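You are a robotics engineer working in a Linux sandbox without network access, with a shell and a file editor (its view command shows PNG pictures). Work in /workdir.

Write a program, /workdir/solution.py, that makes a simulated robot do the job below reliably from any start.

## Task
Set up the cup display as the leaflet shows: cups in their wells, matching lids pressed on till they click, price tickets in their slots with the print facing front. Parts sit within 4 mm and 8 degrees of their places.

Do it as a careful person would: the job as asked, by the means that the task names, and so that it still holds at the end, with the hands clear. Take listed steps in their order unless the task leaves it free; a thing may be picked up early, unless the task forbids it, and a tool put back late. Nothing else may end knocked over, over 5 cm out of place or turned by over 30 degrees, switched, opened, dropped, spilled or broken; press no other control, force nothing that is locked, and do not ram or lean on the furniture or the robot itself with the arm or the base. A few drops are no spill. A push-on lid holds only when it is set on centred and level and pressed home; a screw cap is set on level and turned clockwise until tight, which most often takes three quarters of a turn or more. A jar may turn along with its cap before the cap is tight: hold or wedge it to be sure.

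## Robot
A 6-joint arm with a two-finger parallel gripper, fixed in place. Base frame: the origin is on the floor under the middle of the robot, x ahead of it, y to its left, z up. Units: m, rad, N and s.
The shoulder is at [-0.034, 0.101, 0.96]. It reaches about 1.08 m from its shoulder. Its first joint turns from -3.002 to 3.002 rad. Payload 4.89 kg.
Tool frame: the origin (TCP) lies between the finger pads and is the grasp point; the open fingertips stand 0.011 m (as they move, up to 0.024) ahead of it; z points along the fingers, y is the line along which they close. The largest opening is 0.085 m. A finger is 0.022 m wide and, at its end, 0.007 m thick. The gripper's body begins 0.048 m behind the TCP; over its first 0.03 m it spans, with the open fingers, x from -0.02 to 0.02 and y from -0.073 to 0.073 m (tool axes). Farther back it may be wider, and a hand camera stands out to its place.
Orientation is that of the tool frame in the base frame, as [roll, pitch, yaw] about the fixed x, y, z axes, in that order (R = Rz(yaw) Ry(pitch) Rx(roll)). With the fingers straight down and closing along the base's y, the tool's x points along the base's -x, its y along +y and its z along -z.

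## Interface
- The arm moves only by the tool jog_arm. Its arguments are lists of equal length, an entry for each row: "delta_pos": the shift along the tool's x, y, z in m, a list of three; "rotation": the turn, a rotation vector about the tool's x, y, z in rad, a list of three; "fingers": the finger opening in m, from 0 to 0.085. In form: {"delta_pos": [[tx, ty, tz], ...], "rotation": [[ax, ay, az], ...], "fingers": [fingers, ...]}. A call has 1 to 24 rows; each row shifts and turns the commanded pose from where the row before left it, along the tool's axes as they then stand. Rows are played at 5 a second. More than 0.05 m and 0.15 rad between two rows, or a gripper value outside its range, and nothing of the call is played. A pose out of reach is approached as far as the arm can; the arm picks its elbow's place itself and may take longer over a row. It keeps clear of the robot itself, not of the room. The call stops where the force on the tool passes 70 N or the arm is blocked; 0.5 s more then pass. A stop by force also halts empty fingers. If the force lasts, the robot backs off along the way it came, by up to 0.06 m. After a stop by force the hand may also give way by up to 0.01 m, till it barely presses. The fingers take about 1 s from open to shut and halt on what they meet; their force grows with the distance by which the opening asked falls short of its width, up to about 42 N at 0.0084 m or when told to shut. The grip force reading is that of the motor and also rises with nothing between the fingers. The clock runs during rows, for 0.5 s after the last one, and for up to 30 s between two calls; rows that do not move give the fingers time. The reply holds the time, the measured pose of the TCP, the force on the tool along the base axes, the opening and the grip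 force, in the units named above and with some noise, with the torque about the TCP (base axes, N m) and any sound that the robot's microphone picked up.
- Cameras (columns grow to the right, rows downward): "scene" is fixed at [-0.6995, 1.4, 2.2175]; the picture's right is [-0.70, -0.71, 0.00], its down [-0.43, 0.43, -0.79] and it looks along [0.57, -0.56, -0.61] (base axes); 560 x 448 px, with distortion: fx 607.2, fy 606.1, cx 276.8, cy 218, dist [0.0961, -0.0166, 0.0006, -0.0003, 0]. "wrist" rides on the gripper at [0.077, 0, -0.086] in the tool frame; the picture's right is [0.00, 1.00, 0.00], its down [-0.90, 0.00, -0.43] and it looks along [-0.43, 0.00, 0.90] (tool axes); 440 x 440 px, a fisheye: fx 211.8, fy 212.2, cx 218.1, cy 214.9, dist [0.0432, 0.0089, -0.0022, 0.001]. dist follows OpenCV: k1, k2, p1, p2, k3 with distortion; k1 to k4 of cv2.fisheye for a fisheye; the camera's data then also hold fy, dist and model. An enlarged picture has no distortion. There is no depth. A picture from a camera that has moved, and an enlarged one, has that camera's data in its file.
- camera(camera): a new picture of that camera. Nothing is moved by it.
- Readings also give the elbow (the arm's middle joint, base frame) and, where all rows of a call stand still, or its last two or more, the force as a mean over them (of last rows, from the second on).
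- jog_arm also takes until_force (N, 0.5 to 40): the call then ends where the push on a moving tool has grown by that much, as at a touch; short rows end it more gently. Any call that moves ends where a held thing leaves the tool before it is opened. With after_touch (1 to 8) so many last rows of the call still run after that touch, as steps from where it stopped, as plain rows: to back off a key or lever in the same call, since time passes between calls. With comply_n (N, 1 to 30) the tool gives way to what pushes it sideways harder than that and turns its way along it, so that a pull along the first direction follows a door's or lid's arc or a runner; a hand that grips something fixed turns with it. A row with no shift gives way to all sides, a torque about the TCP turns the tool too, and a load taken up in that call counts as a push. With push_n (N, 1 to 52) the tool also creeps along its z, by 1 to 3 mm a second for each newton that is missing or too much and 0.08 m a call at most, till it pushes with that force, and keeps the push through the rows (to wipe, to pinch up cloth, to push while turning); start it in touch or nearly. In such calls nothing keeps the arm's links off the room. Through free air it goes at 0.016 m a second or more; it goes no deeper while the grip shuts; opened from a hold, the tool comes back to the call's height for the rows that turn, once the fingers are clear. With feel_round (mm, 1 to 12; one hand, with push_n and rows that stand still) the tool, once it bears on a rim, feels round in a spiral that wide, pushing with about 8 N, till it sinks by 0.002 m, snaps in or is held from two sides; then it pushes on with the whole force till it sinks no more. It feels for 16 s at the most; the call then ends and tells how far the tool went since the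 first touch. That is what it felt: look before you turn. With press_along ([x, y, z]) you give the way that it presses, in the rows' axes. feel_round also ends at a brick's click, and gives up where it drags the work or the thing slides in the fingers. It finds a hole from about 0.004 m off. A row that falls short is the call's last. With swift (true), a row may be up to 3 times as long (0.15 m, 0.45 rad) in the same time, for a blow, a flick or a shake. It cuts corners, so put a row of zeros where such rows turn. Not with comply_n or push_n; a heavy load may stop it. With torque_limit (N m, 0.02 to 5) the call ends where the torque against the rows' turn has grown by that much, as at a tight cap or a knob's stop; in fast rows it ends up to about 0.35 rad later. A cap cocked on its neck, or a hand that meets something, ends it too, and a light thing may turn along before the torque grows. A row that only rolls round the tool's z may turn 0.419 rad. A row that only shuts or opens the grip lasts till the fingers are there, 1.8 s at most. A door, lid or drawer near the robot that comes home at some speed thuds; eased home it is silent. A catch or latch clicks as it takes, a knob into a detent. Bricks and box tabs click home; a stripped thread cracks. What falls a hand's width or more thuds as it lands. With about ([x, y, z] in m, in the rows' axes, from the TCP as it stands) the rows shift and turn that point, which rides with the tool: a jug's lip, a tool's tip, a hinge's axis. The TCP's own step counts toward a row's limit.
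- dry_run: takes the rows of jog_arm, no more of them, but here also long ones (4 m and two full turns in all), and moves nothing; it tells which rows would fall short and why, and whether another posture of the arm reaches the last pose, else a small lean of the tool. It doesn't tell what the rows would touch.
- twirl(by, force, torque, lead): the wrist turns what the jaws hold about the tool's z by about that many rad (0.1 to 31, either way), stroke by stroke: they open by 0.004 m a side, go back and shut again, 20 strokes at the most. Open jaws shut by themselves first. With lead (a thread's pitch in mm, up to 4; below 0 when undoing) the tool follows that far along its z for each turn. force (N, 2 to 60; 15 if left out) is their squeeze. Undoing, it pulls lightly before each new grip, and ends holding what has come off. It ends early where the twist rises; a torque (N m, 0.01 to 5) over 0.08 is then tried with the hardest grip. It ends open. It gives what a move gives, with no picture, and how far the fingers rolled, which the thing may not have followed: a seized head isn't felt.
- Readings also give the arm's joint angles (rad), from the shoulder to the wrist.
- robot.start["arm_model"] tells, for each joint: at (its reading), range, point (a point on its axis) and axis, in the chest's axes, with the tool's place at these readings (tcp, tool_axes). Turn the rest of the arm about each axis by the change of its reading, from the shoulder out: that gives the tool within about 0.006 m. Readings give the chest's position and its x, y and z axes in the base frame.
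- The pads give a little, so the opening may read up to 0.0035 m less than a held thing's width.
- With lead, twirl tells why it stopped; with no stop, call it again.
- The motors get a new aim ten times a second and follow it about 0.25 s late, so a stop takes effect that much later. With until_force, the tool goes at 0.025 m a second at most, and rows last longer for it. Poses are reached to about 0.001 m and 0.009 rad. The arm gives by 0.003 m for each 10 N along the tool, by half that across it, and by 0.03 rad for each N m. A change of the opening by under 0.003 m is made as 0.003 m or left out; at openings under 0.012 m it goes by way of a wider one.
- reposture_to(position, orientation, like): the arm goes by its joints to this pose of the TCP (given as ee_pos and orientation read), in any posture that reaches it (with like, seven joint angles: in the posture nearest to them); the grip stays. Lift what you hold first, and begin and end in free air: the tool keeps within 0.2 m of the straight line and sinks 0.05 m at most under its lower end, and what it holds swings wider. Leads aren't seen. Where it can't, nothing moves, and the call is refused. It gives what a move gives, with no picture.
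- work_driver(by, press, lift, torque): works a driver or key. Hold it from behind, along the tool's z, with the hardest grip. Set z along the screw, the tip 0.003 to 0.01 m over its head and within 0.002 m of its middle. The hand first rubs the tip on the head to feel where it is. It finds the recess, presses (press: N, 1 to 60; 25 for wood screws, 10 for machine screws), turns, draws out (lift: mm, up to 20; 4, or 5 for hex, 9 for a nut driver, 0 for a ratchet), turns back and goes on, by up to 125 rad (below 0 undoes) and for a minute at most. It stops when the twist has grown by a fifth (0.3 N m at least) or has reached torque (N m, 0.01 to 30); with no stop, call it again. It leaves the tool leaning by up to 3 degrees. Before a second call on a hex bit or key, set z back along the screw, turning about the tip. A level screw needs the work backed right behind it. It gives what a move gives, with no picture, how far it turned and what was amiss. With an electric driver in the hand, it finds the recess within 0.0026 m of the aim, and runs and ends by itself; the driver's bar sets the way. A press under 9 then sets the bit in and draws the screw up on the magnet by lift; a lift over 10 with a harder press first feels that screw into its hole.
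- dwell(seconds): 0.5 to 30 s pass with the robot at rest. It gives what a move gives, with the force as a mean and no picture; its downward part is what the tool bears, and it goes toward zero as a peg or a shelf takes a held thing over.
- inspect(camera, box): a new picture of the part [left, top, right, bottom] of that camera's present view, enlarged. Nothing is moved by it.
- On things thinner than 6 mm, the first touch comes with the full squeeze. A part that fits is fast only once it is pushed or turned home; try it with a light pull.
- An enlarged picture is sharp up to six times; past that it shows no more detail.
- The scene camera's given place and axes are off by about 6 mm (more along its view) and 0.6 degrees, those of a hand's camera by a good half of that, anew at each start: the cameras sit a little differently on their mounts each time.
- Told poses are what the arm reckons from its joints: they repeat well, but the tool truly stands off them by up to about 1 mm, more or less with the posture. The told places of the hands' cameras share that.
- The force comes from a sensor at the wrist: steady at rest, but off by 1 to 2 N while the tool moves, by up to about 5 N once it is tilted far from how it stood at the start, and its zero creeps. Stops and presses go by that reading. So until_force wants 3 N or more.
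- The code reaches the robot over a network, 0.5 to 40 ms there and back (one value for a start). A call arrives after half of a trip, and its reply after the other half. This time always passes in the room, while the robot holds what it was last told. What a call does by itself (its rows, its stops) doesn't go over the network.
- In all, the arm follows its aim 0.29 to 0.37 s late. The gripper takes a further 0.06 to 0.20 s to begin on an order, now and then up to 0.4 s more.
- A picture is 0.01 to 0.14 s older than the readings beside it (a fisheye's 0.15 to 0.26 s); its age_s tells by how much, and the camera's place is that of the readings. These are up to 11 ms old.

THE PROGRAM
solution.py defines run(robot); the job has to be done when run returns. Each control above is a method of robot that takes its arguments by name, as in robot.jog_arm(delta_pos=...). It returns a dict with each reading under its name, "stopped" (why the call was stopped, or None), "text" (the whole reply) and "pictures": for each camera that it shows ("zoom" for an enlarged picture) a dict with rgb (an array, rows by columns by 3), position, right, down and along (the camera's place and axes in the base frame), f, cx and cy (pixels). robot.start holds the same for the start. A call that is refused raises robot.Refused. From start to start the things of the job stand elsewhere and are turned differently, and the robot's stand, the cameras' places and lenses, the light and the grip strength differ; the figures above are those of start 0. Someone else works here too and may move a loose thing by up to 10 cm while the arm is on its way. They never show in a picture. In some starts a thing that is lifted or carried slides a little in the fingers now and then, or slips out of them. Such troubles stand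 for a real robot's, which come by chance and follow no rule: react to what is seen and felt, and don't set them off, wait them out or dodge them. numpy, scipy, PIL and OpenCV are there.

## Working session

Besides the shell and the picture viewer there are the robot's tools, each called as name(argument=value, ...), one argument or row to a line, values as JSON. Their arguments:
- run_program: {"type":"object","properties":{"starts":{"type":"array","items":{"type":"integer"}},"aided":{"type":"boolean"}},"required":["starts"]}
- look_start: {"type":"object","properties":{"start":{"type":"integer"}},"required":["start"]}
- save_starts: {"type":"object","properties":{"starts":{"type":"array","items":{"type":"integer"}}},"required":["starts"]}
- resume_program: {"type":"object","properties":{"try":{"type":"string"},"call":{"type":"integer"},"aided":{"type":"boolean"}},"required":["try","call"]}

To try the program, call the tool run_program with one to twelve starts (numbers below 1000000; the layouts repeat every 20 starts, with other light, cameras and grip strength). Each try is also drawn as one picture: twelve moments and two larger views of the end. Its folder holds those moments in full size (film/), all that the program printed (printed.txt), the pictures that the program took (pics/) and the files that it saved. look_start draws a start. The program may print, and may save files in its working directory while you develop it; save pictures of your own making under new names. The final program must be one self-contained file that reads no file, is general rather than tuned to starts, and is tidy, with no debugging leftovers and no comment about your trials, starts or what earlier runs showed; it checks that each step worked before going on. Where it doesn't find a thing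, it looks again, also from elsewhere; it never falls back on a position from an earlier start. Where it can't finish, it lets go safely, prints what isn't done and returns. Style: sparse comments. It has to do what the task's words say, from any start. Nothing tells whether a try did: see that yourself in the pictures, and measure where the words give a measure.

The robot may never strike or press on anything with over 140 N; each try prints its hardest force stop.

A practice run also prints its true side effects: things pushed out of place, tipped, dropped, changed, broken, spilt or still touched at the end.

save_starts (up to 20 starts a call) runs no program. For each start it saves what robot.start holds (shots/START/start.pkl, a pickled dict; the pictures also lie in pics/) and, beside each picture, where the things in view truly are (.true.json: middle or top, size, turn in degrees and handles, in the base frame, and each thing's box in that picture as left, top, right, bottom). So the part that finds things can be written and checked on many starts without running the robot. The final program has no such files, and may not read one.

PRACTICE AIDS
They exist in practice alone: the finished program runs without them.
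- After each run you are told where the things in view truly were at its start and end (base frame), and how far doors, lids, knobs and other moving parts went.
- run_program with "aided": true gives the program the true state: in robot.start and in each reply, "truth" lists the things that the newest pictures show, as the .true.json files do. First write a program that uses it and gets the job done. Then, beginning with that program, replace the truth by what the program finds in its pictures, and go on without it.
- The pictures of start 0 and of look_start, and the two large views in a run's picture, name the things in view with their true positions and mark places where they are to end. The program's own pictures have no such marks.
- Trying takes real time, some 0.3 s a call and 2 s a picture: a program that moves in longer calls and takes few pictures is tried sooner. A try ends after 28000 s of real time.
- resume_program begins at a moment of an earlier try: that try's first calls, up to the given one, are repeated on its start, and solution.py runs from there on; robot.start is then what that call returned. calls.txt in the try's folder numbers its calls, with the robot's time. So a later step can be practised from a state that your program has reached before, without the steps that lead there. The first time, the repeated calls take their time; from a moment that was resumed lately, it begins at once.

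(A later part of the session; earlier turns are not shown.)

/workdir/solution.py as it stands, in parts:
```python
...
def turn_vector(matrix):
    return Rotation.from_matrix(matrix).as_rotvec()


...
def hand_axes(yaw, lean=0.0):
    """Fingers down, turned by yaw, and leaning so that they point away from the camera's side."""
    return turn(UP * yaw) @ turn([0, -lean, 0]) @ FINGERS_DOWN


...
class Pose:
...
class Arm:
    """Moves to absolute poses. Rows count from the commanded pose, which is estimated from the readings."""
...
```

```bash
cd /workdir && cat > tmp/x1.py <<'EOF'


def run(robot):
    import pickle
    arm = Arm(robot); start = arm.pose; out = []
    for P in ((0.45, 0.0, 0.80), (0.62, -0.2, 0.77), (0.62, 0.45, 0.85), (0.8, 0.1, 0.77), (0.47, -0.35, 0.77), (0.5, 0.2, 1.0)):
        for yaw in np.radians(np.arange(-165, 166, 15)):
            for sign in (1, -1):
                leans = sign * np.r_[0, 0.3, np.arange(0.5, 1.32, 0.05)]
                path = [start, Pose(np.array(P), start.R), Pose(np.array(P), hand_axes(yaw / 2))] + [Pose(np.array(P), hand_axes(yaw, l)) for l in leans]
                rows = [a.inverse @ b for a, b in zip(path, path[1:])]
                r = robot.dry_run(delta_pos=[x.p.tolist() for x in rows], rotation=[turn_vector(x.R).tolist() for x in rows], fingers=[0.06] * len(rows))
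                out.append((P, yaw, leans, {k: v for k, v in r.items() if k != 'pictures'}))
    pickle.dump(out, open('dry.pkl', 'wb'))
    pickle.dump({k: v for k, v in robot.start.items() if k != 'pictures'}, open('start.pkl', 'wb'))
EOF
cat src/[a-y]_*.py tmp/x1.py > solution.py; python3 -c "import solution"
```

```text
(no output)
```

run_program(
  starts=[2],
)

```text
start 2: the program ran to its end; ended at 9 s after 276 calls; force stops 0; side effects: none; picture: runs/024_start2/film.png
truly, at the start (base frame, m): yellow cup middle [0.705, 0.54, 0.749], turned -90.0 degrees; red cup middle [0.606, 0.475, 0.752], turned -46.0 degrees; green cup middle [0.79, 0.457, 0.754], turned -90.0 degrees; orange cup middle [0.62, 0.54, 0.757], turned -90.0 degrees; blue cup middle [0.79, 0.54, 0.76], turned -90.0 degrees; purple cup middle [0.705, 0.457, 0.762], turned -90.0 degrees; yellow price ticket middle [0.617, 0.215, 0.752], turned -90.0 degrees; red price ticket middle [0.617, 0.084, 0.752], turned -90.0 degrees; green price ticket middle [0.617, 0.345, 0.752], turned -90.0 degrees; orange price ticket middle [0.617, 0.019, 0.752], turned -90.0 degrees; blue price ticket middle [0.617, 0.149, 0.752], turned -90.0 degrees; purple price ticket middle [0.617, 0.28, 0.752], turned -90.0 degrees; yellow lid middle [0.615, -0.178, 0.737], turned -90.0 degrees; red lid middle [0.789, -0.178, 0.737], turned -90.0 degrees; green lid middle [0.702, -0.093, 0.737], turned -90.0 degrees; orange lid middle [0.789, -0.093, 0.737], turned -90.0 degrees
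truly, at the end (base frame, m): yellow cup middle [0.705, 0.54, 0.749], turned -90.0 degrees; red cup middle [0.606, 0.475, 0.752], turned -46.0 degrees; green cup middle [0.79, 0.457, 0.754], turned -90.0 degrees; orange cup middle [0.62, 0.54, 0.757], turned -90.0 degrees; blue cup middle [0.79, 0.54, 0.76], turned -90.0 degrees; purple cup middle [0.705, 0.457, 0.762], turned -90.0 degrees; yellow price ticket middle [0.617, 0.215, 0.752], turned -90.0 degrees; red price ticket middle [0.617, 0.084, 0.752], turned -90.0 degrees; green price ticket middle [0.617, 0.345, 0.752], turned -90.0 degrees; orange price ticket middle [0.617, 0.019, 0.752], turned -90.0 degrees; blue price ticket middle [0.617, 0.149, 0.752], turned -90.0 degrees; purple price ticket middle [0.617, 0.28, 0.752], turned -90.0 degrees; yellow lid middle [0.615, -0.178, 0.737], turned -90.0 degrees; red lid middle [0.789, -0.178, 0.737], turned -90.0 degrees; green lid middle [0.702, -0.093, 0.737], turned -90.0 degrees; orange lid middle [0.789, -0.093, 0.737], turned -90.0 degrees
```

```bash
cd /workdir; ls; cat build.sh; wc -l src/*; cat src/c_arm.py
```

```text
an1.py
an2.py
an3.py
an4.py
build.sh
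dev.py
e1.py
e2.py
e3.py
e4.py
e5.py
e6.py
e7.py
ed.py
exp.sh
exp_base.py
lib0.py
lib1.py
mont.py
old
pics
pv.py
rec.py
replay.py
runs
shots
solution.py
src
start0
summ.py
t1.py
t10.py
t11.py
t12.py
t13.py
t14.py
t15.py
t16.py
t17.py
t18.py
t19.py
t2.py
t20.py
t21.py
t22.py
t23.py
t24.py
t25.py
t26.py
t27.py
t3.py
t4.py
t5.py
t6.py
t7.py
t8.py
t9.py
tmp
#!/bin/bash
cd /workdir
if [ "$1" = final ]; then cat src/[a-y]_*.py > solution.py; else cat src/[a-z]_*.py > solution.py; fi
python3 -c "import solution"
  187 src/a_head.py
  484 src/b_vision.py
  136 src/c_arm.py
  314 src/d_table.py
  275 src/e_scout.py
  280 src/f_job.py
   98 src/z_debug.py
 1774 total
def heading_of(R):
    """Splits the hand's axes into a yaw and what is left of the turn from pointing straight down."""
    x, y, z, w = Rotation.from_matrix(R @ FINGERS_DOWN).as_quat()
    yaw = wrap(2 * np.arctan2(z, w))
    return yaw, turn_vector(turn(-UP * yaw) @ R @ FINGERS_DOWN)


def between(a, b, share):
    """A pose on the way from a to b; the wrist never turns through its rear."""
    (yaw_a, lean_a), (yaw_b, lean_b) = heading_of(a.R), heading_of(b.R)
    axes = turn(UP * (yaw_a + share * (yaw_b - yaw_a))) @ turn(lean_a + share * (lean_b - lean_a)) @ FINGERS_DOWN
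    return Pose(a.p + share * (b.p - a.p), axes)


class Arm:
    """Moves to absolute poses. Rows count from the commanded pose, which is estimated from the readings."""

    UNSURE = np.diag([0.002] * 3 + [0.005] * 3) ** 2
    SCATTER = np.diag([0.0003] * 3 + [0.0012] * 3) ** 2

    def __init__(self, robot):
        self.robot, self.reply = robot, robot.start
        self.aim, self.doubt = self.pose, self.UNSURE.copy()
        self.fingers = WIDE_OPEN
        self.clicked = False
        model = robot.start["arm_model"]
        joints = np.array(model["point"]) + robot.start["chest position"]
        across, approach = np.array(model["axis"][1]), np.array(model["axis"][6])
        tcp = np.array(model["tcp"]) + robot.start["chest position"]

        def in_plane(v):
            return np.linalg.norm(v - (v @ across) * across)

        self.shoulder = joints[0]
        self.stretch = in_plane(joints[3] - joints[1]) + in_plane(joints[4] - joints[3])
        self.tool_length = (tcp - joints[5]) @ approach
        wrist = tcp - approach * self.tool_length
        self.wrist_link, self.sidestep = np.linalg.norm(wrist - joints[5]), (wrist - joints[0]) @ across

    @property
    def pose(self):
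        return Pose(np.array(self.reply["ee_pos"]), Rotation.from_euler("xyz", self.reply["orientation"]).as_matrix())

    @property
    def opening(self):
        return self.reply["opening"]

    def call(self, control, **arguments):
        try:
            return getattr(self.robot, control)(**arguments)
        except self.robot.Refused as refusal:
            raise Trouble(f"the robot refused: {refusal}") from refusal

    def wrist_joints(self, pose):
        """Where the wrist's three joints stand at this pose, from the hand to the forearm's end."""
        wrist = pose.p - pose.R[:, 2] * self.tool_length
        x, y, _ = wrist - self.shoulder
        bearing = np.arctan2(y, x) - np.arcsin(self.sidestep / max(np.hypot(x, y), 0.2))
        across = np.array([-np.sin(bearing), np.cos(bearing), 0])
        bend = wrist - self.wrist_link * unit(np.cross(pose.R[:, 2], across))
        return np.array([wrist, bend, bend - self.sidestep * across])

    def reaches(self, pose):
        wrist, bend, forearm_end = self.wrist_joints(pose) - self.shoulder
        yaw, bearing = heading_of(pose.R)[0], np.arctan2(forearm_end[1], forearm_end[0])
        return (np.linalg.norm(wrist[:2]) > 0.25 and np.linalg.norm(forearm_end) < self.stretch - 0.012
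                and abs(yaw - bearing) < 2.75 and abs(yaw) < 2.9
                and abs(pose.R[:, 2] @ unit(bend - forearm_end)) < 0.92)

    def move(self, *goals, fingers=None, step=0.045, rest=0, free=True, **options):
        """Goes through the goals in straight lines. Gives the reason if the move was stopped."""
        self.fingers = self.fingers if fingers is None else float(np.clip(fingers, 0, WIDE_OPEN))
        path = [self.aim]
        for goal in goals:
            start = path[-1]
            (yaw_a, lean_a), (yaw_b, lean_b) = heading_of(start.R), heading_of(goal.R)
            angle = abs(yaw_b - yaw_a) + np.linalg.norm(lean_b - lean_a)
            count = int(np.ceil(max(np.linalg.norm(goal.p - start.p) / step, angle / 0.14) - 1e-6))
            if count and len(path) > 1:
                path.append(start)  # a still row keeps the corner from being cut
            path += [between(start, goal, (i + 1) / count) for i in range(count)]
        path += [path[-1]] * max(rest, 2 - len(path))
        for first in range(0, len(path) - 1, 24):
            leg = path[first:first + 25]
            rows = [a.inverse @ b for a, b in zip(leg, leg[1:])]
            self.reply = self.call("jog_arm", delta_pos=[row.p.tolist() for row in rows],
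                                   rotation=[turn_vector(row.R).tolist() for row in rows],
                                   fingers=[self.fingers] * len(rows), **options)
            self.clicked |= any(sound in str(self.reply.get("heard")) for sound in ("snap", "click"))
            if self.reply["stopped"]:
                self._note_stop(leg, "until_force" in options)
                return self.reply["stopped"]
        self._note_arrival(path[-1], free)
        return None

    def _note_stop(self, leg, expected):
        way = leg[-1].p - leg[0].p
        if expected and np.linalg.norm(way) > 1e-4:
            way = unit(way)
            on_line = leg[0].p + way * ((self.pose.p - leg[0].p) @ way)
            if np.linalg.norm(on_line - self.pose.p) < 0.002 and np.allclose(leg[0].R, leg[-1].R, atol=0.003):
                self.aim = Pose(on_line, leg[-1].R)
                self.doubt[:3, :3] += np.outer(way, way) * 0.002 ** 2
                return
        self.aim, self.doubt = self.pose, self.UNSURE.copy()

    def _note_arrival(self, goal, free):
        carry = np.eye(6)
        carry[:3, 3:] = np.cross(np.eye(3), goal.p - self.aim.p).T
        self.doubt = carry @ self.doubt @ carry.T + self.SCATTER * 0.01
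        self.aim = goal
        if free:
            error = goal.twist_to(self.pose)
            if error @ np.linalg.solve(self.doubt + self.SCATTER, error) > 30:
                self.doubt += self.UNSURE
            gain = self.doubt @ np.linalg.inv(self.doubt + self.SCATTER)
            self.aim, self.doubt = goal.nudged(gain @ error), (np.eye(6) - gain) @ self.doubt

    def centre_over(self, goal, tolerance=0.0005):
        """Corrects the tool's place in free air until it stands over the goal."""
        for _ in range(2):
            error = (goal.p - self.pose.p) * [1, 1, 0]
            if np.linalg.norm(error) < tolerance or self.move(self.aim.shifted(0.8 * error), rest=1):
                break

    def feel(self, shift, force, step=0.002):
        """Moves until it meets this force; says whether it did."""
        return bool(self.move(self.aim.shifted(shift), step=step, until_force=force, free=False))

    def grip(self, opening, rows=3):
        self.move(fingers=opening, rest=rows, free=False)

    def rise(self, height):
        self.move(self.aim.shifted(UP * height), step=0.012, rest=2)
```

```bash
cd /workdir; cat solution.py | head -80; ls runs/024_start2
```

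```text
"""Sets up the cup display: cups into their wells, lids onto the cups, price tickets into their slots."""
from collections import Counter
from contextlib import suppress
from dataclasses import dataclass, replace
from functools import lru_cache
from itertools import product

import cv2
import numpy as np
from scipy.ndimage import gaussian_filter1d
from scipy.optimize import least_squares
from scipy.spatial.transform import Rotation

# The leaflet's order, from left to right as seen from the front.
COLOURS = ("yellow", "red", "green", "orange", "blue", "purple")
HUES, WOOD_HUE = (48, 4, 125, 26, 220, 268), 36
LEAST_SATURATION = (0.60, 0.45, 0.28, 0.62, 0.40, 0.26)
LEAST_SUPPORT = {"cup": 0.5, "lid": 0.65, "ticket": 0.55}

CUP_HEIGHT = (0.0345, 0.0390, 0.0442, 0.0505, 0.0550, 0.0600)
CUP_RADIUS = (0.0185, 0.0200, 0.0220, 0.0240, 0.0255, 0.0270)
FOOT_SHARE, RIM_TUBE, RIM_WIDTH = 0.75, 0.001, 0.0012
LID_OVERHANG, LID_HEIGHT, LID_ABOVE_RIM = 0.0028, 0.009, 0.003
TICKET = np.array([0.002, 0.044, 0.036])
RACK_TOP, RACK_FLOOR, RACK_HALF_WIDTH = 0.012, 0.002, 0.013

# Stand frame: origin on the board under the middle of the wells, x to the back, y to the left.
WELL_RADIUS = (0.0163, 0.0175, 0.0190, 0.0204, 0.0215, 0.0225)
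PITCH, HALF_LENGTH = 0.06782, 0.2144
FRONT, SLOT_X, STEP_X, BACK = -0.0859, -0.0700, -0.0359, 0.0359
LOWER_TIER, UPPER_TIER = 0.015, 0.034
WELL_DEPTH, SLOT_DEPTH, SLOT_HALF_LENGTH = 0.012, 0.010, 0.0229
WORK_HALF_WIDTH = 0.545
USUAL_BOARD_HEIGHT, BOARD_THICKNESS = 0.732, 0.012

UP = np.array([0.0, 0.0, 1.0])
FINGERS_DOWN = np.diag([-1.0, 1.0, -1.0])
WIDE_OPEN, PAD_HALF_WIDTH = 0.085, 0.011
LEANS = (0, 0.1, 0.2, 0.3, 0.45, 0.6, 0.75, -0.1, -0.2, -0.3, -0.45, -0.6, -0.75, -0.9, -1.0, -1.1)


class Trouble(Exception):
    """A step did not work."""


def turn(vector):
    return Rotation.from_rotvec(vector).as_matrix()


def turn_vector(matrix):
    return Rotation.from_matrix(matrix).as_rotvec()


def unit(v):
    return v / (np.linalg.norm(v, axis=-1, keepdims=True) + 1e-12)


def wrap(angle):
    return (angle + np.pi) % (2 * np.pi) - np.pi


def ring(radius, z, count=48):
    a = np.linspace(0, 2 * np.pi, count, endpoint=False)
    return np.stack([radius * np.cos(a), radius * np.sin(a), np.full(count, z)], 1)


def corners(xs, ys, zs):
    return np.array([[x, y, z] for x in xs for y in ys for z in zs])


def disc(width):
    return cv2.getStructuringElement(cv2.MORPH_ELLIPSE, (max(int(width), 1),) * 2)


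def hand_axes(yaw, lean=0.0):
    """Fingers down, turned by yaw, and leaning so that they point away from the camera's side."""
    return turn(UP * yaw) @ turn([0, -lean, 0]) @ FINGERS_DOWN


@dataclass(frozen=True)
calls.txt
dry.pkl
film
film.png
pics
printed.txt
solution.py
start.pkl
```

```bash
cd /workdir; cat src/f_job.py; cat src/z_debug.py
```

```text
# By kind: how deep a part goes in, the force that tells of a touch, the step of the search, and how short it may stop.
SEATING = {"cup": (WELL_DEPTH, 3, (0.0012, 0.0012), 0.0025),
           "lid": (LID_HEIGHT - LID_ABOVE_RIM, 3, (0.001, 0.001), 0.002),
           "ticket": (SLOT_DEPTH, 4, (0.0005, 0.0008), 0.003)}
SEARCH = [(0, 0), (1, 0), (-1, 0), (0, 0), (0, 1), (0, -1), (1.4, 1.4), (-1.4, -1.4), (1.4, -1.4), (-1.4, 1.4)]


class Job:
    def __init__(self, robot):
        self.arm = Arm(robot)
        self.table = Table(self.arm)
        self.scout = Scout(self.table)
        self.grasp = None
        self.failures = Counter()

    def pick(self, part, least_room):
        """Takes the part up, unless it turns out to be in its place already; says whether it did."""
        table, heading, searched = self.table, None, False
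        for _ in range(7):
            if part.pose is None:
                self.scout.search(part)
                searched = True
                if table.in_place(part, part.pose):
                    return False
            planned = table.plan(part, heading, least_room)
            hand, opening = planned.hand, planned.wide + 0.016
            rise = max(0.06 if part.height < 0.02 else 0.045, table.safe_height(hand, hand, opening) - hand.p[2])
            table.travel(hand.shifted(UP * rise), opening)
            if not self.scout.confirm(part, searched):
                part.forget()
                continue
            heading = heading_of(hand.R)[0]
            self.grasp = table.plan(part, heading, least_room)
            change = hand.twist_to(self.grasp.hand)
            if np.linalg.norm(change[:3]) > 0.006 or np.linalg.norm(change[3:]) > 0.15:
                continue
            if self.close_on(self.grasp, rise):
                middle = self.arm.pose.inverse(part.pose.p)
                part.in_hand = Pose(middle * [1, 0, 1], self.grasp.in_hand.R)
                part.floor, part.snapped = -np.inf, False
                return True
            self.arm.move(self.grasp.hand.shifted(UP * rise), step=0.012)
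            point = part.pose.p
            part.forget()
            searched = self.scout.locate(part, point)
        raise Trouble("it could not be taken")

    def close_on(self, grasp, rise):
        """Comes down round the part and shuts the fingers; says whether they hold it."""
        arm, hand = self.arm, grasp.hand
        arm.move(hand.shifted(UP * (rise - 0.008)), fingers=grasp.wide, step=0.004)
        if arm.move(hand.shifted(UP * 0.007 * grasp.touches_down), step=0.005, until_force=5):
            return False
        if grasp.touches_down:
            arm.feel(-UP * 0.013, 3, step=0.001)
            arm.move(arm.aim.shifted(hand.R[2, 2] * UP * (tip_reach(grasp.wide) - tip_reach(grasp.width))), rest=1)
        elif np.linalg.norm(arm.pose.p - hand.p) > 0.0009:
            arm.move(hand, rest=1)
        arm.grip(grasp.tight, rows=4)
        if grasp.holds_at(arm.opening):
            return True
        arm.grip(grasp.wide)
        return False

    def carry(self, part, pose):
        self.table.travel(pose @ part.in_hand.inverse)

    def weigh_grip(self, part):
        """Measures how the held part lies in the hand; gives the view and whether the measure can be trusted."""
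        hand = self.arm.pose
        part.pose = hand @ part.in_hand
        if not self.grasp.holds_at(self.arm.opening):
            raise Trouble("it has left the fingers")
        view = self.scout.zoom(part.pose.p, 0.05)
        if self.grasp.thin:
            shift = ticket_shift(view, part.pose)
            pose = part.pose if shift is None else part.pose @ upright(shift)
            trusted = shift is not None and abs(shift[1]) < 0.0013
        else:
            roll = 0.02 if self.grasp.by_edges else 0.005
            fit = fit_outline(part, part.pose, [view], (0.001, 0.0007, 0.0007, 0.01, 0.015, roll), hand.R)
            loose = fit_outline(part, part.pose, [view], (0.005, 0.0007, 0.005, 0.02, 0.2, roll), hand.R,
                                reaches=(16, 12, 8, 5, 3, 2, 2))
            fit = loose if loose.support > fit.support + 0.08 else fit
            pose, trusted = fit.pose if fit.support > 0.4 else part.pose, True
        part.in_hand, part.pose = hand.inverse @ pose, pose
        return view, trusted

    def square_up(self, part):
        """Stands a ticket that has slid in the fingers on the tier before its slot, and grips it afresh."""
        arm, table = self.arm, self.table
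        part.in_hand = self.grasp.in_hand
        standing = table.place_of(part).shifted(table.stand.R @ [-0.009, 0, SLOT_DEPTH])
        hand = standing @ part.in_hand.inverse
        self.carry(part, standing.shifted(UP * 0.016))
        if not arm.feel(-UP * 0.026, 3):
            raise Trouble("it meets nothing")
        above = hand.shifted(UP * max(arm.aim.p[2] - hand.p[2] - 0.004, 0))
        arm.move(above, fingers=self.grasp.slack, rest=2, free=False)
        arm.move(hand, step=0.002, until_force=4)
        arm.grip(self.grasp.tight)

    def sink(self, part, goal, depth, force):
        """Lowers the held part from this far above the goal; gives how far short of it the part stopped."""
        arm = self.arm
        above = goal.shifted(UP * depth) @ part.in_hand.inverse
        if self.table.room(goal @ part.in_hand.inverse, self.grasp.slack, self.table.blocks()) < -0.002:
            raise Trouble("the hand has no room to put it in")
        over = Pose(np.r_[above.p[:2], arm.aim.p[2]], above.R)
        if not arm.move(over) and not arm.move(above, step=0.004, until_force=force):
            arm.centre_over(above)
            if not arm.feel(-UP * (depth + 0.006), force):
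                if part.kind == "lid":
                    self.table.cups[part.index].forget()
                raise Trouble("it meets nothing")
        if not self.grasp.holds_at(arm.opening):
            raise Trouble("it has left the fingers")
        return (arm.pose @ part.in_hand).p[2] - goal.p[2]

    def insert(self, part):
        table, arm = self.table, self.arm
        depth, force, step, slack = SEATING[part.kind]
        turned = table.place_of(part).inverse @ self.grasp.goal
        stand_checks = 2

        def hover():
            self.carry(part, (table.place_of(part) @ turned).shifted(UP * (depth + 0.016)))
            return self.weigh_grip(part)

        for count, offset in enumerate(SEARCH[:4] if self.grasp.by_edges else SEARCH):
            view, trusted = hover()
            if stand_checks and not self.scout.sees_stand(view):
                stand_checks -= 1
                self.scout.find_stand()
                view, trusted = hover()
            if self.grasp.thin and (not trusted or count == 3):
                self.square_up(part)
                hover()
            arm.clicked = False
            goal = (table.place_of(part) @ turned).shifted(table.stand.R @ np.r_[np.multiply(offset, step), 0])
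            if self.sink(part, goal, depth + 0.003, force) < slack:
                break
            arm.rise(0.008)
        else:
            raise Trouble("it does not go in")
        if part.kind == "lid":
            resting = arm.aim
            arm.feel(-UP * 0.009, 16, step=0.0015)
            arm.move(resting.shifted(-UP * 0.001), rest=1, free=False)
        self.let_go(part)
        part.snapped = arm.clicked

    def let_go(self, part):
        part.pose, part.in_hand = self.arm.pose @ part.in_hand, None
        self.arm.grip(self.grasp.slack)
        self.arm.rise(0.04)

    def set_down(self, part, pose):
        self.carry(part, pose.shifted(UP * 0.025))
        self.weigh_grip(part)
        self.carry(part, pose.shifted(UP * 0.02))
        self.arm.feel(-UP * 0.035, 3)
        self.let_go(part)

    def press_home(self, lid):
        """Presses on a lid with the fingertips, unless it has clicked already."""
        arm, table = self.arm, self.table
        top = lid.pose(UP * LID_HEIGHT / 2)
        hand = Pose(top + UP * (tip_reach(0.02) + 0.004), hand_axes(table.facing - np.pi / 2))
        for force in (22, 28):
            if not lid.snapped:
                table.travel(hand.shifted(UP * 0.015), 0.02)
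                arm.clicked = False
                arm.move(hand, step=0.01)
                arm.feel(-UP * 0.022, force)
                arm.move(hand.shifted(UP * 0.03), step=0.012, rest=1)
                lid.snapped = arm.clicked
        if not lid.snapped:
            raise Trouble("it does not click")

    def check(self, part):
        if part.kind == "ticket":
            view = self.scout.front_view(row_y(part.index), 0.05)
        else:
            view = self.scout.zoom(self.table.place_of(part).p, 0.045)
        if not self.scout.seated(part, view):
            part.forget()
            raise Trouble("it does not sit in its place")

    def install(self, part, least_room):
        for _ in range(5):
            if not self.pick(part, least_room):
                break
            if self.grasp.final:
                self.insert(part)
                self.check(part)
                break
            self.set_down(part, self.grasp.goal)
            if part.kind == "ticket":
                part.forget()
        else:
            raise Trouble("it does not come to lie within the hand's reach")
        if part.kind == "lid":
            self.press_home(part)
        part.placed = True

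    def free_hand(self):
        """Puts down what the hand still holds, and clears the fingers."""
        arm, part = self.arm, self.table.held
        if part is None:
            return
        if self.grasp.holds_at(arm.opening):
            with suppress(Trouble):
                arm.rise(0.02)
                self.set_down(part, self.table.parking(part, self.grasp.slack))
        if self.table.held:
            if self.grasp.holds_at(arm.opening):
                arm.feel(-UP * 0.25, 3, step=0.005)
            self.let_go(part)
        part.forget()

    def pending(self, parts):
        return [part for part in reversed(parts) if not part.placed and self.failures[part] < 8
                and (part.kind != "lid" or self.table.cups[part.index].placed)]

    def complete(self, parts):
        """Works through the parts. One that has fallen comes next; one that is hemmed in waits for the others."""
        fallen = None
        while self.pending(parts):
            part = min(self.pending(parts), key=lambda part: (part is not fallen, self.failures[part]))
            self.grasp = fallen = None
            if self.failures[part]:
                part.forget()
            try:
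                self.install(part, 0.002 if self.failures[part] < 3 else -0.002)
            except Trouble as trouble:
                print(f"{part.name}: {trouble}")
                self.failures[part] += 1
                fallen = self.table.held
                self.free_hand()

    def review(self):
        """Looks the display over from the front, and forgets what is no longer in place."""
        table = self.table
        for pair in ((0, 1), (2, 3), (4, 5)):
            middle = np.mean([row_y(i) for i in pair])
            view = self.scout.front_view(middle, 0.09)
            if not self.scout.sees_stand(view):
                self.scout.find_stand()
                view = self.scout.front_view(middle, 0.09)
            for part in table.lids + table.tickets:
                if part.index in pair and part.placed and not self.scout.seated(part, view):
                    part.forget()

    def work(self):
        table = self.table
        self.scout.survey()
        for reviews_left in (2, 1, 0):
            for parts in (table.cups, table.lids, table.tickets):
                self.complete(parts)
            if reviews_left:
                self.review()
            if not self.pending(table.parts):
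                break

    def withdraw(self):
        self.free_hand()
        point = self.arm.aim.p if self.table.stand is None else self.table.stand([-0.15, 0, 0.25])
        self.table.travel(Pose(point, hand_axes(0)), WIDE_OPEN)


def run(robot):
    job = Job(robot)
    for step in (job.work, job.withdraw):
        try:
            step()
        except Trouble as trouble:
            print(f"Stopped: {trouble}")
    missing = [part.name for part in job.table.parts if not part.placed]
    print("Not done: " + ", ".join(missing) if missing else "The display is set up.")


import pickle as _pk, time as _tm, os as _os, traceback as _tb
np.set_printoptions(precision=2, suppress=True, linewidth=200)
_REC = []
_LINES = []
def _log(*a): _LINES.append(' '.join(str(x) for x in a))
_print = print
def print(*a):
    _log('>>', *a); _print(' '.join(str(x) for x in a)[:110])
class _Rec:
    def __init__(s, r): s._r = r; s.start = r.start; s.Refused = r.Refused; _REC.append(('start', {}, dict(r.start)))
    def __getattr__(s, n):
        f = getattr(s._r, n)
        def g(**kw):
            rep = f(**kw); _REC.append((n, kw, dict(rep)))
            if rep.get('stopped') and 'as much as was asked' not in rep['stopped'] or rep.get('heard'):
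                _log('   !', len(_REC) - 1, rep.get('t'), rep.get('ee_pos'), (rep.get('stopped') or '')[:60], rep.get('heard'))
            return rep
        return g
def _wrap(cls, name, fmt, before=lambda *a: None):
    f = getattr(cls, name)
    def g(self, *a, **k):
        pre = before(self, *a); n = len(_FITS)
        r = f(self, *a, **k)
        try: _log('  [%d %.0fs] %s' % (len(_REC) - 1, self.arm.reply['t'], name), fmt(self, r, pre, _FITS[n:], *a))
        except Exception as e: _log('  logerr', name, repr(e))
        return r
    setattr(cls, name, g)
_FITS = []
_fo = fit_outline
def fit_outline(*a, **k):
    f = _fo(*a, **k); _FITS.append(f); return f
_fp = fit_part
def fit_part(*a, **k):
    n = len(_FITS); f = _fp(*a, **k); _FITS[n:] = [f]; return f
_fs = fit_stand
def fit_stand(*a, **k):
    r = _fs(*a, **k); len(a[0]) > 1 and _log('     fit_stand', _ps(r[0]), 'sup %.2f' % r[2]); return r
def _tw(a, b): t = a.twist_to(b); return '%s %s' % (t[:3] * 1e3, np.degrees(t[3:]).round(1))
def _ps(p): return None if p is None else '%s %s' % (p.p * 1e3, np.degrees(turn_vector(p.R)).round(1))
def _sup(F): return [round(float(f.support), 2) for f in F]
_wrap(Scout, 'survey', lambda s, r, pre, F: '%s mount %s white %s\n' % (_ps(s.table.stand), s.mount * 1e3, s.white * 100) + ' '.join('%s:%s' % (p.name[0] + p.kind[0], None if p.pose is None else (p.pose.p[:2] * 1e3).round().astype(int)) for p in s.table.parts) + ' clutter %s' % [((b.pose.p[:2] * 1e3).round().tolist(), round(b.radius * 1e3)) for b in s.table.clutter])
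_wrap(Scout, 'confirm', lambda s, r, pre, F, p, t: '%s %s sup %s %s' % (p.name, r, _sup(F), _ps(F[-1].pose)))
_wrap(Scout, 'search', lambda s, r, pre, F, p: '%s %s' % (p.name, _ps(p.pose)))
_wrap(Scout, 'locate', lambda s, r, pre, F, p, pt: '%s at %s %s sup %s %s' % (p.name, pt * 1e3, r, _sup(F), _ps(p.pose)))
_wrap(Scout, 'sees_stand', lambda s, r, pre, F, v: r)
_wrap(Job, 'pick', lambda s, r, pre, F, p, lr: '%s w %.4f f %.0f yaw %.0f lean %.0f final %s in_hand %s' % (p.name, s.arm.opening, s.arm.reply['finger_force'], np.degrees(heading_of(s.arm.pose.R)[0]), -np.degrees(heading_of(s.arm.pose.R)[1][1]), s.grasp and s.grasp.final, _ps(p.in_hand)))
_wrap(Job, 'close_on', lambda s, r, pre, F, g, rise: '%s w %.4f rise %.0f' % (r, s.arm.opening, rise * 1e3))
_wrap(Job, 'weigh_grip', lambda s, r, pre, F, p: '%s w %.4f sup %s change %s' % (r[1], s.arm.opening, _sup(F), _tw(pre, p.in_hand)), lambda s, p: p.in_hand)
_wrap(Job, 'sink', lambda s, r, pre, F, p, g, *a: 'short %.1f off %s F %s' % (r * 1e3, ((s.arm.pose @ p.in_hand).p - s.table.place_of(p).p)[:2] * 1e3, s.arm.reply['contact_force']))
_wrap(Job, 'square_up', lambda s, r, pre, F, p: 'w %.4f' % s.arm.opening)
_wrap(Job, 'set_down', lambda s, r, pre, F, p, g: _ps(g))
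_wrap(Job, 'press_home', lambda s, r, pre, F, p: '%s calls %d' % (p.snapped, len(_REC) - pre), lambda s, p: len(_REC))
_wrap(Scout, 'seated', lambda s, r, pre, F, p, v: '%s %s sup %.2f %s' % (p.name, r, F[-1].support, _tw(s.table.place_of(p), F[-1].pose)))
_run = run
def run(robot):
    t = _tm.process_time()
    try: _run(_Rec(robot))
    except Exception: _log(_tb.format_exc()); raise
    finally:
        _log('cpu %.1f s' % (_tm.process_time() - t))
        open('log.txt', 'w').write('\n'.join(_LINES) + '\n')
        _pk.dump(_REC, open('rec.pkl', 'wb'))

_so = support_of
def support_of(*a):
    n = len(_FITS); r = _so(*a); _FITS[n:] = [Fit(a[1], -r, 1)]; return r
_DROP = {'ticket': 0.4, 'lid': 0, 'cup': 0}
_ASIDE = {'ticket': 0, 'lid': 0.3, 'cup': 0.3}
_carry = Job.carry
def _carry2(self, part, pose):
    arm, table = self.arm, self.table
    if not hasattr(self, 'rng'):
        self.rng = np.random.default_rng(int(np.asarray(arm.robot.start['pictures']['wrist']['rgb']).sum())); self.dropped = set()
    if part not in self.dropped:
        self.dropped.add(part)
        if self.rng.random() < _ASIDE[part.kind]:
            spots = [(0.105, 0.30), (0.11, -0.30), (-0.05, 0.445), (0.10, 0.38), (-0.12, -0.45), (0.10, -0.22)]
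            x, y = spots[self.rng.integers(len(spots))]
            g = table.origin([x, y, 0]) + UP * (part.height / 2 + 0.012)
            for yaw in (0, np.pi / 2, -np.pi / 2):
                goal = Pose(g, turn(UP * yaw) @ (arm.pose @ part.in_hand).R)
                if table.allows(goal @ part.in_hand.inverse):
                    _carry(self, part, goal); arm.feel(-UP * 0.035, 3); self.let_go(part); part.pose = part.home
                    raise Trouble('INJECTED aside at %s' % (g * 1e3))
        if self.rng.random() < _DROP[part.kind]:
            goal, start = pose @ part.in_hand.inverse, arm.aim
            height = table.safe_height(start, goal, arm.fingers)
            a, b = [p.shifted(UP * max(height - p.p[2], 0)) for p in (start, goal)]
            s, tight = self.rng.uniform(-0.2, 0.9), arm.fingers
            if s < 0: arm.move(between(start, a, (s + 0.5) / 0.5), step=0.035)
            else: arm.move(a, between(a, b, s), step=0.035)
            arm.move(*([a] if s < 0 else []), between(a, b, min(max(s, 0) + 0.3, 1)), fingers=self.grasp.slack + 0.008, step=0.035, rest=2)
            arm.grip(tight)
            raise Trouble('INJECTED drop at %.2f' % s)
    _carry(self, part, pose)
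Job.carry = _carry2
```

```bash
cd /workdir; cat src/d_table.py
```

```text
@dataclass
class Block:
    """An obstacle: a rounded oblong standing on the board. A loose one may have been moved since it was seen."""
    pose: Pose
    half: tuple
    radius: float
    top: float
    loose: bool = False

    def distance(self, points):
        local = abs(self.pose.inverse(points)[..., :2]) - self.half
        return np.linalg.norm(np.maximum(local, 0), axis=-1) + np.minimum(local.max(-1), 0) - self.radius

    def solid(self, bottom):
        x, y = self.half
        return self.pose(corners((-x, x), (-y, y), np.array([bottom, self.top]) - self.pose.p[2]))

    def screens(self, point, eye):
        """Whether it stands between the eye and a point that is beside it and lower."""
        nearer = point + 0.003 * unit(eye - point)
        return point[2] < self.top and 0 < self.distance(nearer) < self.distance(point) - 0.0003


@dataclass
class Grasp:
    hand: Pose
    in_hand: Pose
    width: float
    by_edges: bool
    touches_down: bool
    cost: float
    goal: Pose = None
    final: bool = False

    @property
    def thin(self):
        return self.width == TICKET[0]

    @property
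    def wide(self):
        """The opening on the way down to the part."""
        return self.width + (0.010 if self.by_edges else 0.012 if self.thin else 0.014)

    @property
    def slack(self):
        """The opening that lets the part go."""
        return self.width + (0.0045 if self.thin else 0.008 if self.by_edges else 0.012)

    @property
    def tight(self):
        """The opening asked while holding; a ticket's edges get only a light squeeze."""
        return max(self.width - (0.004 if self.by_edges else 0.008), 0)

    def holds_at(self, opening):
        return self.tight + 0.001 < opening < self.width + (0.0012 if self.thin else 0.004)


class Table:
    """What is known of the things on the table, and where the hand has room among them."""

    def __init__(self, arm):
        self.arm = arm
        self.stand = self.origin = None
        self.cups, self.lids, self.tickets = ([Part(kind, i) for i in range(6)] for kind in ("cup", "lid", "ticket"))
        self.parts = self.cups + self.lids + self.tickets
        self.clutter = []

    @property
    def board(self):
        return USUAL_BOARD_HEIGHT if self.stand is None else self.stand.p[2]

    @property
    def facing(self):
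        """The heading that looks square at the stand from the robot's side."""
        return wrap(2 * self.stand.yaw) / 2

    @property
    def empty_wells(self):
        return [cup.index for cup in self.cups if not cup.placed]

    @property
    def held(self):
        return next((part for part in self.parts if part.in_hand is not None), None)

    def move_stand(self, stand):
        for part in self.parts:
            if part.placed:
                part.pose = stand @ self.stand.inverse @ part.pose
        self.stand = stand
        if not any(part.home for part in self.parts):
            self.origin = upright(stand.p, self.facing)

    def place_of(self, part):
        if part.kind == "ticket":
            return self.stand @ upright([SLOT_X, row_y(part.index), LOWER_TIER - SLOT_DEPTH + part.height / 2])
        cup = self.cups[part.index]
        well = self.stand @ upright([0, row_y(part.index), UPPER_TIER - WELL_DEPTH + cup.height / 2])
        if part.kind == "cup":
            return well
        rim = (cup.pose or well)(UP * cup.height / 2)
        return Pose(np.r_[rim[:2], well.p[2] + cup.height / 2 + LID_ABOVE_RIM - LID_HEIGHT / 2], self.stand.R)

    def in_place(self, part, pose):
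        place = self.place_of(part)
        error = place.twist_to(pose)
        angle = np.linalg.norm(error[3:]) if part.kind == "ticket" else pose.tilt
        return np.linalg.norm(error[:3]) < 0.003 and angle < np.radians(6)

    def fixtures(self):
        """The stand's two tiers, then the rack."""
        tiers = [Block(self.stand @ upright([(a + b) / 2, 0, 0]), ((b - a) / 2, HALF_LENGTH), 0, self.board + top)
                 for a, b, top in ((FRONT, STEP_X, LOWER_TIER), (STEP_X, BACK, UPPER_TIER))]
        rack = [Block(upright(ticket.home.p, ticket.home.yaw), (RACK_HALF_WIDTH, 0.042), 0, self.board + RACK_TOP)
                for ticket in self.tickets if ticket.home]
        return tiers + rack

    def level_at(self, point):
        return max([self.board] + [block.top for block in self.fixtures() if block.distance(point) < -0.003])

    def on_stand(self, point):
        return any(tier.distance(point) < 0 for tier in self.fixtures()[:2])

    def blocks(self, skip=None):
        if self.stand is None:
            return []
        leaflet = Block(self.origin @ upright([0.3, 0, 0]), (0.15, 0.19), 0, self.board + 0.28)
        blocks = self.fixtures() + [leaflet] + self.clutter
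        for part in self.parts:
            if part.pose is None or part is skip or part.in_hand is not None:
                continue
            points = part.pose(part.points)
            top = points[:, 2].max()
            if part.kind != "ticket" and abs(part.pose.R[2, 2]) > 0.98:
                blocks.append(Block(upright(part.pose.p), (0, 0), part.radius, top, not part.placed))
            else:
                centre, size, angle = cv2.minAreaRect(points[:, :2].astype(np.float32))
                blocks.append(Block(upright([*centre, 0], np.radians(angle)), np.array(size) / 2, 0, top))
        return blocks

    def bulk(self, hand, opening):
        """Points all over the hand and the wrist's joints at this pose."""
        joints = self.arm.wrist_joints(hand)[:, None] + np.vstack([ring(0.065, -0.03, 8), -0.068 * UP])
        return np.vstack([hand(hand_cloud(round(opening * 1000))), joints.reshape(-1, 3)])

    def allows(self, hand):
        """Whether the arm reaches this pose within the work area, and so keeps off the walls."""
        sideways = self.origin.inverse(self.bulk(hand, WIDE_OPEN))[:, 1]
        return self.arm.reaches(hand) and abs(sideways).max() < WORK_HALF_WIDTH

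    def room(self, hand, opening, blocks, ground=np.inf):
        """The least sideways room round the hand as it comes down to this pose; -1 where it cannot get there."""
        points = self.bulk(hand, opening)
        fingers = hand.inverse(points)[:, 2] > -0.04
        if (points[:, 2] < min(self.board, ground) + np.where(fingers, -0.002, 0.008)).any():
            return -1
        if not (self.allows(hand) and self.arm.reaches(hand.shifted(UP * 0.06))):
            return -1
        lowest = points[:, 2].min()
        return min([0.05] + [block.distance(points[points[:, 2] < block.top + 0.003]).min() for block in blocks
                             if block.top + 0.003 > lowest and block.distance(hand.p) < 0.45])

    def safe_height(self, start, goal, fingers):
        """How high the TCP has to be for the hand and its load to pass over everything on the way."""
        load = self.held.in_hand(self.held.points) if self.held else np.zeros((0, 3))
        angle = abs(heading_of(goal.R)[0] - heading_of(start.R)[0]) + np.linalg.norm(turn_vector(start.R.T @ goal.R))
        count = 1 + int(np.ceil(np.linalg.norm(goal.p - start.p) / 0.02 + angle / 0.2))
        way = [between(start, goal, share) for share in np.linspace(0, 1, count)]
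        points = np.vstack([cloud - UP * pose.p[2] for pose in way for cloud in (
            self.bulk(pose, self.arm.opening)[::2], self.bulk(pose, fingers)[1::2], pose(load))])
        heights = [self.board - points[:, 2].min()]
        for block in self.blocks():
            near = block.distance(points) < (0.11 if block.loose else 0.02)
            heights.append(block.top - points[near, 2].min(initial=np.inf))
        return max(heights) + 0.013

    def travel(self, goal, fingers=None):
        """Goes up, across above everything near the way, and down to the goal."""
        arm, start = self.arm, self.arm.aim
        fingers = arm.fingers if fingers is None or self.held else fingers
        straight = np.linalg.norm((goal.p - start.p)[:2]) < 0.004 and np.allclose(goal.R, start.R, atol=0.05)
        height = 0 if straight else self.safe_height(start, goal, fingers)
        raised = [pose.shifted(UP * max(height - pose.p[2], 0)) for pose in (start, goal)]
        stop = None
        if fingers != arm.fingers and height > start.p[2] + 0.002:
            stop = arm.move(raised[0], step=0.03)
        stop = stop or arm.move(*raised, goal, fingers=fingers, rest=2, step=0.035 if self.held else 0.045)
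        if stop:
            raise Trouble(f"the way was cut short: {stop}")

    def holds(self, part, pose):
        """Where a part can be held: its frame, the closing line, width, point between the pads, depth and cost."""
        if part.kind != "ticket":
            axis = pose.R[:, 2]
            spots = [(0, 2 * part.radius, 0.0025, 0)]
            if part.kind == "cup":
                spots = [(part.height / 2, 2 * part.radius, 0.017, 0), (part.height / 2, 2 * part.radius, 0.011, 1),
                         (-0.005, (1 + FOOT_SHARE) * part.radius, 0.004, 3)]
            for across in ring(1, 0, 36) @ self.stand.R.T:
                if abs(across @ axis) < 0.1:
                    across = unit(across - (across @ axis) * axis)
                    frame = Pose(pose.p, np.stack([across, np.cross(axis, across), axis], 1))
                    yield from ((frame, across, width, pose(UP * z), depth, cost) for z, width, depth, cost in spots)
            return
        for sign in (1, -1):
            if part.stands_on_edge(pose):
                for depth, cost in ((0.012, 0), (0.008, 0.4)):
                    yield pose, sign * pose.R[:, 0], TICKET[0], pose(UP * part.height / 2), depth, cost
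            for line, along in ((1, 2), (2, 1)):
                for offset in (-0.01, 0, 0.01) if abs(pose.R[2, line]) < 0.4 else ():
                    point = pose.p + offset * pose.R[:, along]
                    yield pose, sign * pose.R[:, line], TICKET[line], point, 0.008, 4 + 20 * abs(offset)

    def grasps(self, part, pose):
        bottom = max(pose(part.points)[:, 2].min(), part.floor)
        for frame, across, width, point, depth, cost in self.holds(part, pose):
            by_edges = part.kind == "ticket" and width > TICKET[0]
            down = unit(across * across[2] - UP)
            side = np.cross(across, down)
            clear = point[2] - bottom - width / 2 * abs(across[2])
            for lean in LEANS:
                x, z = np.cos(lean) * side + np.sin(lean) * down, np.cos(lean) * down - np.sin(lean) * side
                spare = clear - (0 if by_edges else 0.002) - PAD_HALF_WIDTH * abs(x[2])
                cornered = spare < (0 if by_edges else -0.002)
                if cornered:
                    tip = point - UP * clear + x * PAD_HALF_WIDTH * np.sign(x[2]) * (abs(lean) > 0.05)
                else:
                    tip = point + z * min(depth, spare / -z[2])
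                hand = Pose(tip - z * tip_reach(width), np.stack([x, across, z], 1))
                touches_down = cornered or by_edges and spare < -z[2] * depth
                yield Grasp(hand, hand.inverse @ frame, width, by_edges, touches_down, cost)

    def best_grasp(self, part, goals, heading, least_room):
        """The grasp and goal with room round the hand at both ends that need the least turning and leaning."""
        def effort(hand, wanted):
            yaw, lean = np.arctan2(-hand.R[0, 1], hand.R[1, 1]), np.arccos(np.clip(-hand.R[2, 2], -1, 1))
            return 0.3 * abs(wrap(yaw - wanted)) + 0.3 * (abs(yaw) > 1.8) + 2 * lean * (1 + lean)

        def strain(hand, opening, blocks, least):
            room = self.room(hand, opening, blocks, bottom)
            return 150 * max(0.01 - room, 0) + 1000 * max(0.002 - room, 0) if room > least else np.inf

        blocks = self.blocks(part)
        bottom = part.pose(part.points)[:, 2].min()
        beside = [block for block in blocks if block.top > bottom + 0.002]
        usual = self.facing - np.pi / 2
        grasps = [replace(grasp, cost=grasp.cost + effort(grasp.hand, usual if heading is None else heading))
                  for grasp in self.grasps(part, part.pose)]
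        best, best_cost = None, np.inf
        for grasp in sorted(grasps, key=lambda grasp: grasp.cost):
            if grasp.cost >= best_cost:
                break
            cost = grasp.cost + strain(grasp.hand, grasp.wide, beside, least_room)
            for goal in goals:
                hand = goal @ grasp.in_hand.inverse
                total = cost + effort(hand, usual)
                if total < best_cost:
                    total += strain(hand, grasp.slack, blocks, -0.001)
                    if total < best_cost:
                        best, best_cost = replace(grasp, goal=goal), total
        return best

    def free_spots(self, part):
        """Places on the board that cups or lids have left, the roomiest and nearest first."""
        blocks = self.blocks(part)
        spots = [np.r_[other.home.p[:2], self.board] for other in self.cups + self.lids if other.home]
        rooms = [min(block.distance(spot) for block in blocks) for spot in spots]
        scores = [min(room, 0.07) - 0.1 * np.linalg.norm(spot[:2]) for room, spot in zip(rooms, spots)]
        return [spots[i] for i in np.argsort(scores)[::-1] if rooms[i] > part.radius + 0.008][:5]

    def stages(self, part):
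        """Where a part may be brought next, best first: its place, or a free spot to lie more handily."""
        place = self.place_of(part)
        if part.kind != "ticket":
            yield True, [place, place @ upright(np.zeros(3), np.pi)]
        elif part.pose.R[2, 0] < 0.5:
            yield True, [place]
        blocks = self.blocks(part)
        if part.kind == "ticket":
            print_up, toppling, print_down = (turn([0, angle, 0]) for angle in (np.pi / 2, 0.2, -np.pi / 2))
            ways = [[print_up], [toppling, toppling @ turn([np.pi, 0, 0])], [print_down]]
        else:
            lying = 1.46 if part.kind == "cup" else np.pi / 2
            ways = [[turn([angle, 0, 0]) for angle in angles] for angles in ([0], [lying, -lying], [np.pi])]
        for attitudes in ways:
            goals = [part.resting(spot, turn(UP * yaw) @ axes) for spot in self.free_spots(part)
                     for yaw in np.arange(8) * np.pi / 4 for axes in attitudes]
            yield False, [goal for goal in goals if abs(goal.R[2, 2]) > 0.5 or self.can_raise(goal, blocks)]

    def can_raise(self, pose, blocks):
        """Whether a hand that leans far over has room to take a lying part, so as to turn it up."""
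        top = np.arctan2(pose.R[1, 2], pose.R[0, 2])
        print_down = pose.R[2, 0] > 0.5
        ways = [hand_axes(top, 0.75), hand_axes(top + np.pi, 0.75)] if print_down else [hand_axes(top, -1.0)]
        return any(self.room(Pose(pose.p - axes[:, 2] * 0.035, axes), 0.06, blocks) > 0.015 for axes in ways)

    def plan(self, part, heading, least_room):
        for final, goals in self.stages(part):
            grasp = self.best_grasp(part, goals, heading, least_room) if goals else None
            if grasp:
                return replace(grasp, final=final)
        raise Trouble("the hand has no room to take it")

    def parking(self, part, opening):
        """A pose in which the held part can be put down."""
        blocks, axes = self.blocks(), (self.arm.pose @ part.in_hand).R
        poses = [part.home] if part.kind == "ticket" and part.home else []
        poses += [part.resting(spot, turn(UP * yaw) @ axes)
                  for yaw, spot in product((0, np.pi / 2, -np.pi / 2), self.free_spots(part))]
        for pose in poses:
            if self.room(pose @ part.in_hand.inverse, opening, blocks) > 0:
                return pose
        raise Trouble("there is no room to put it down")
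```

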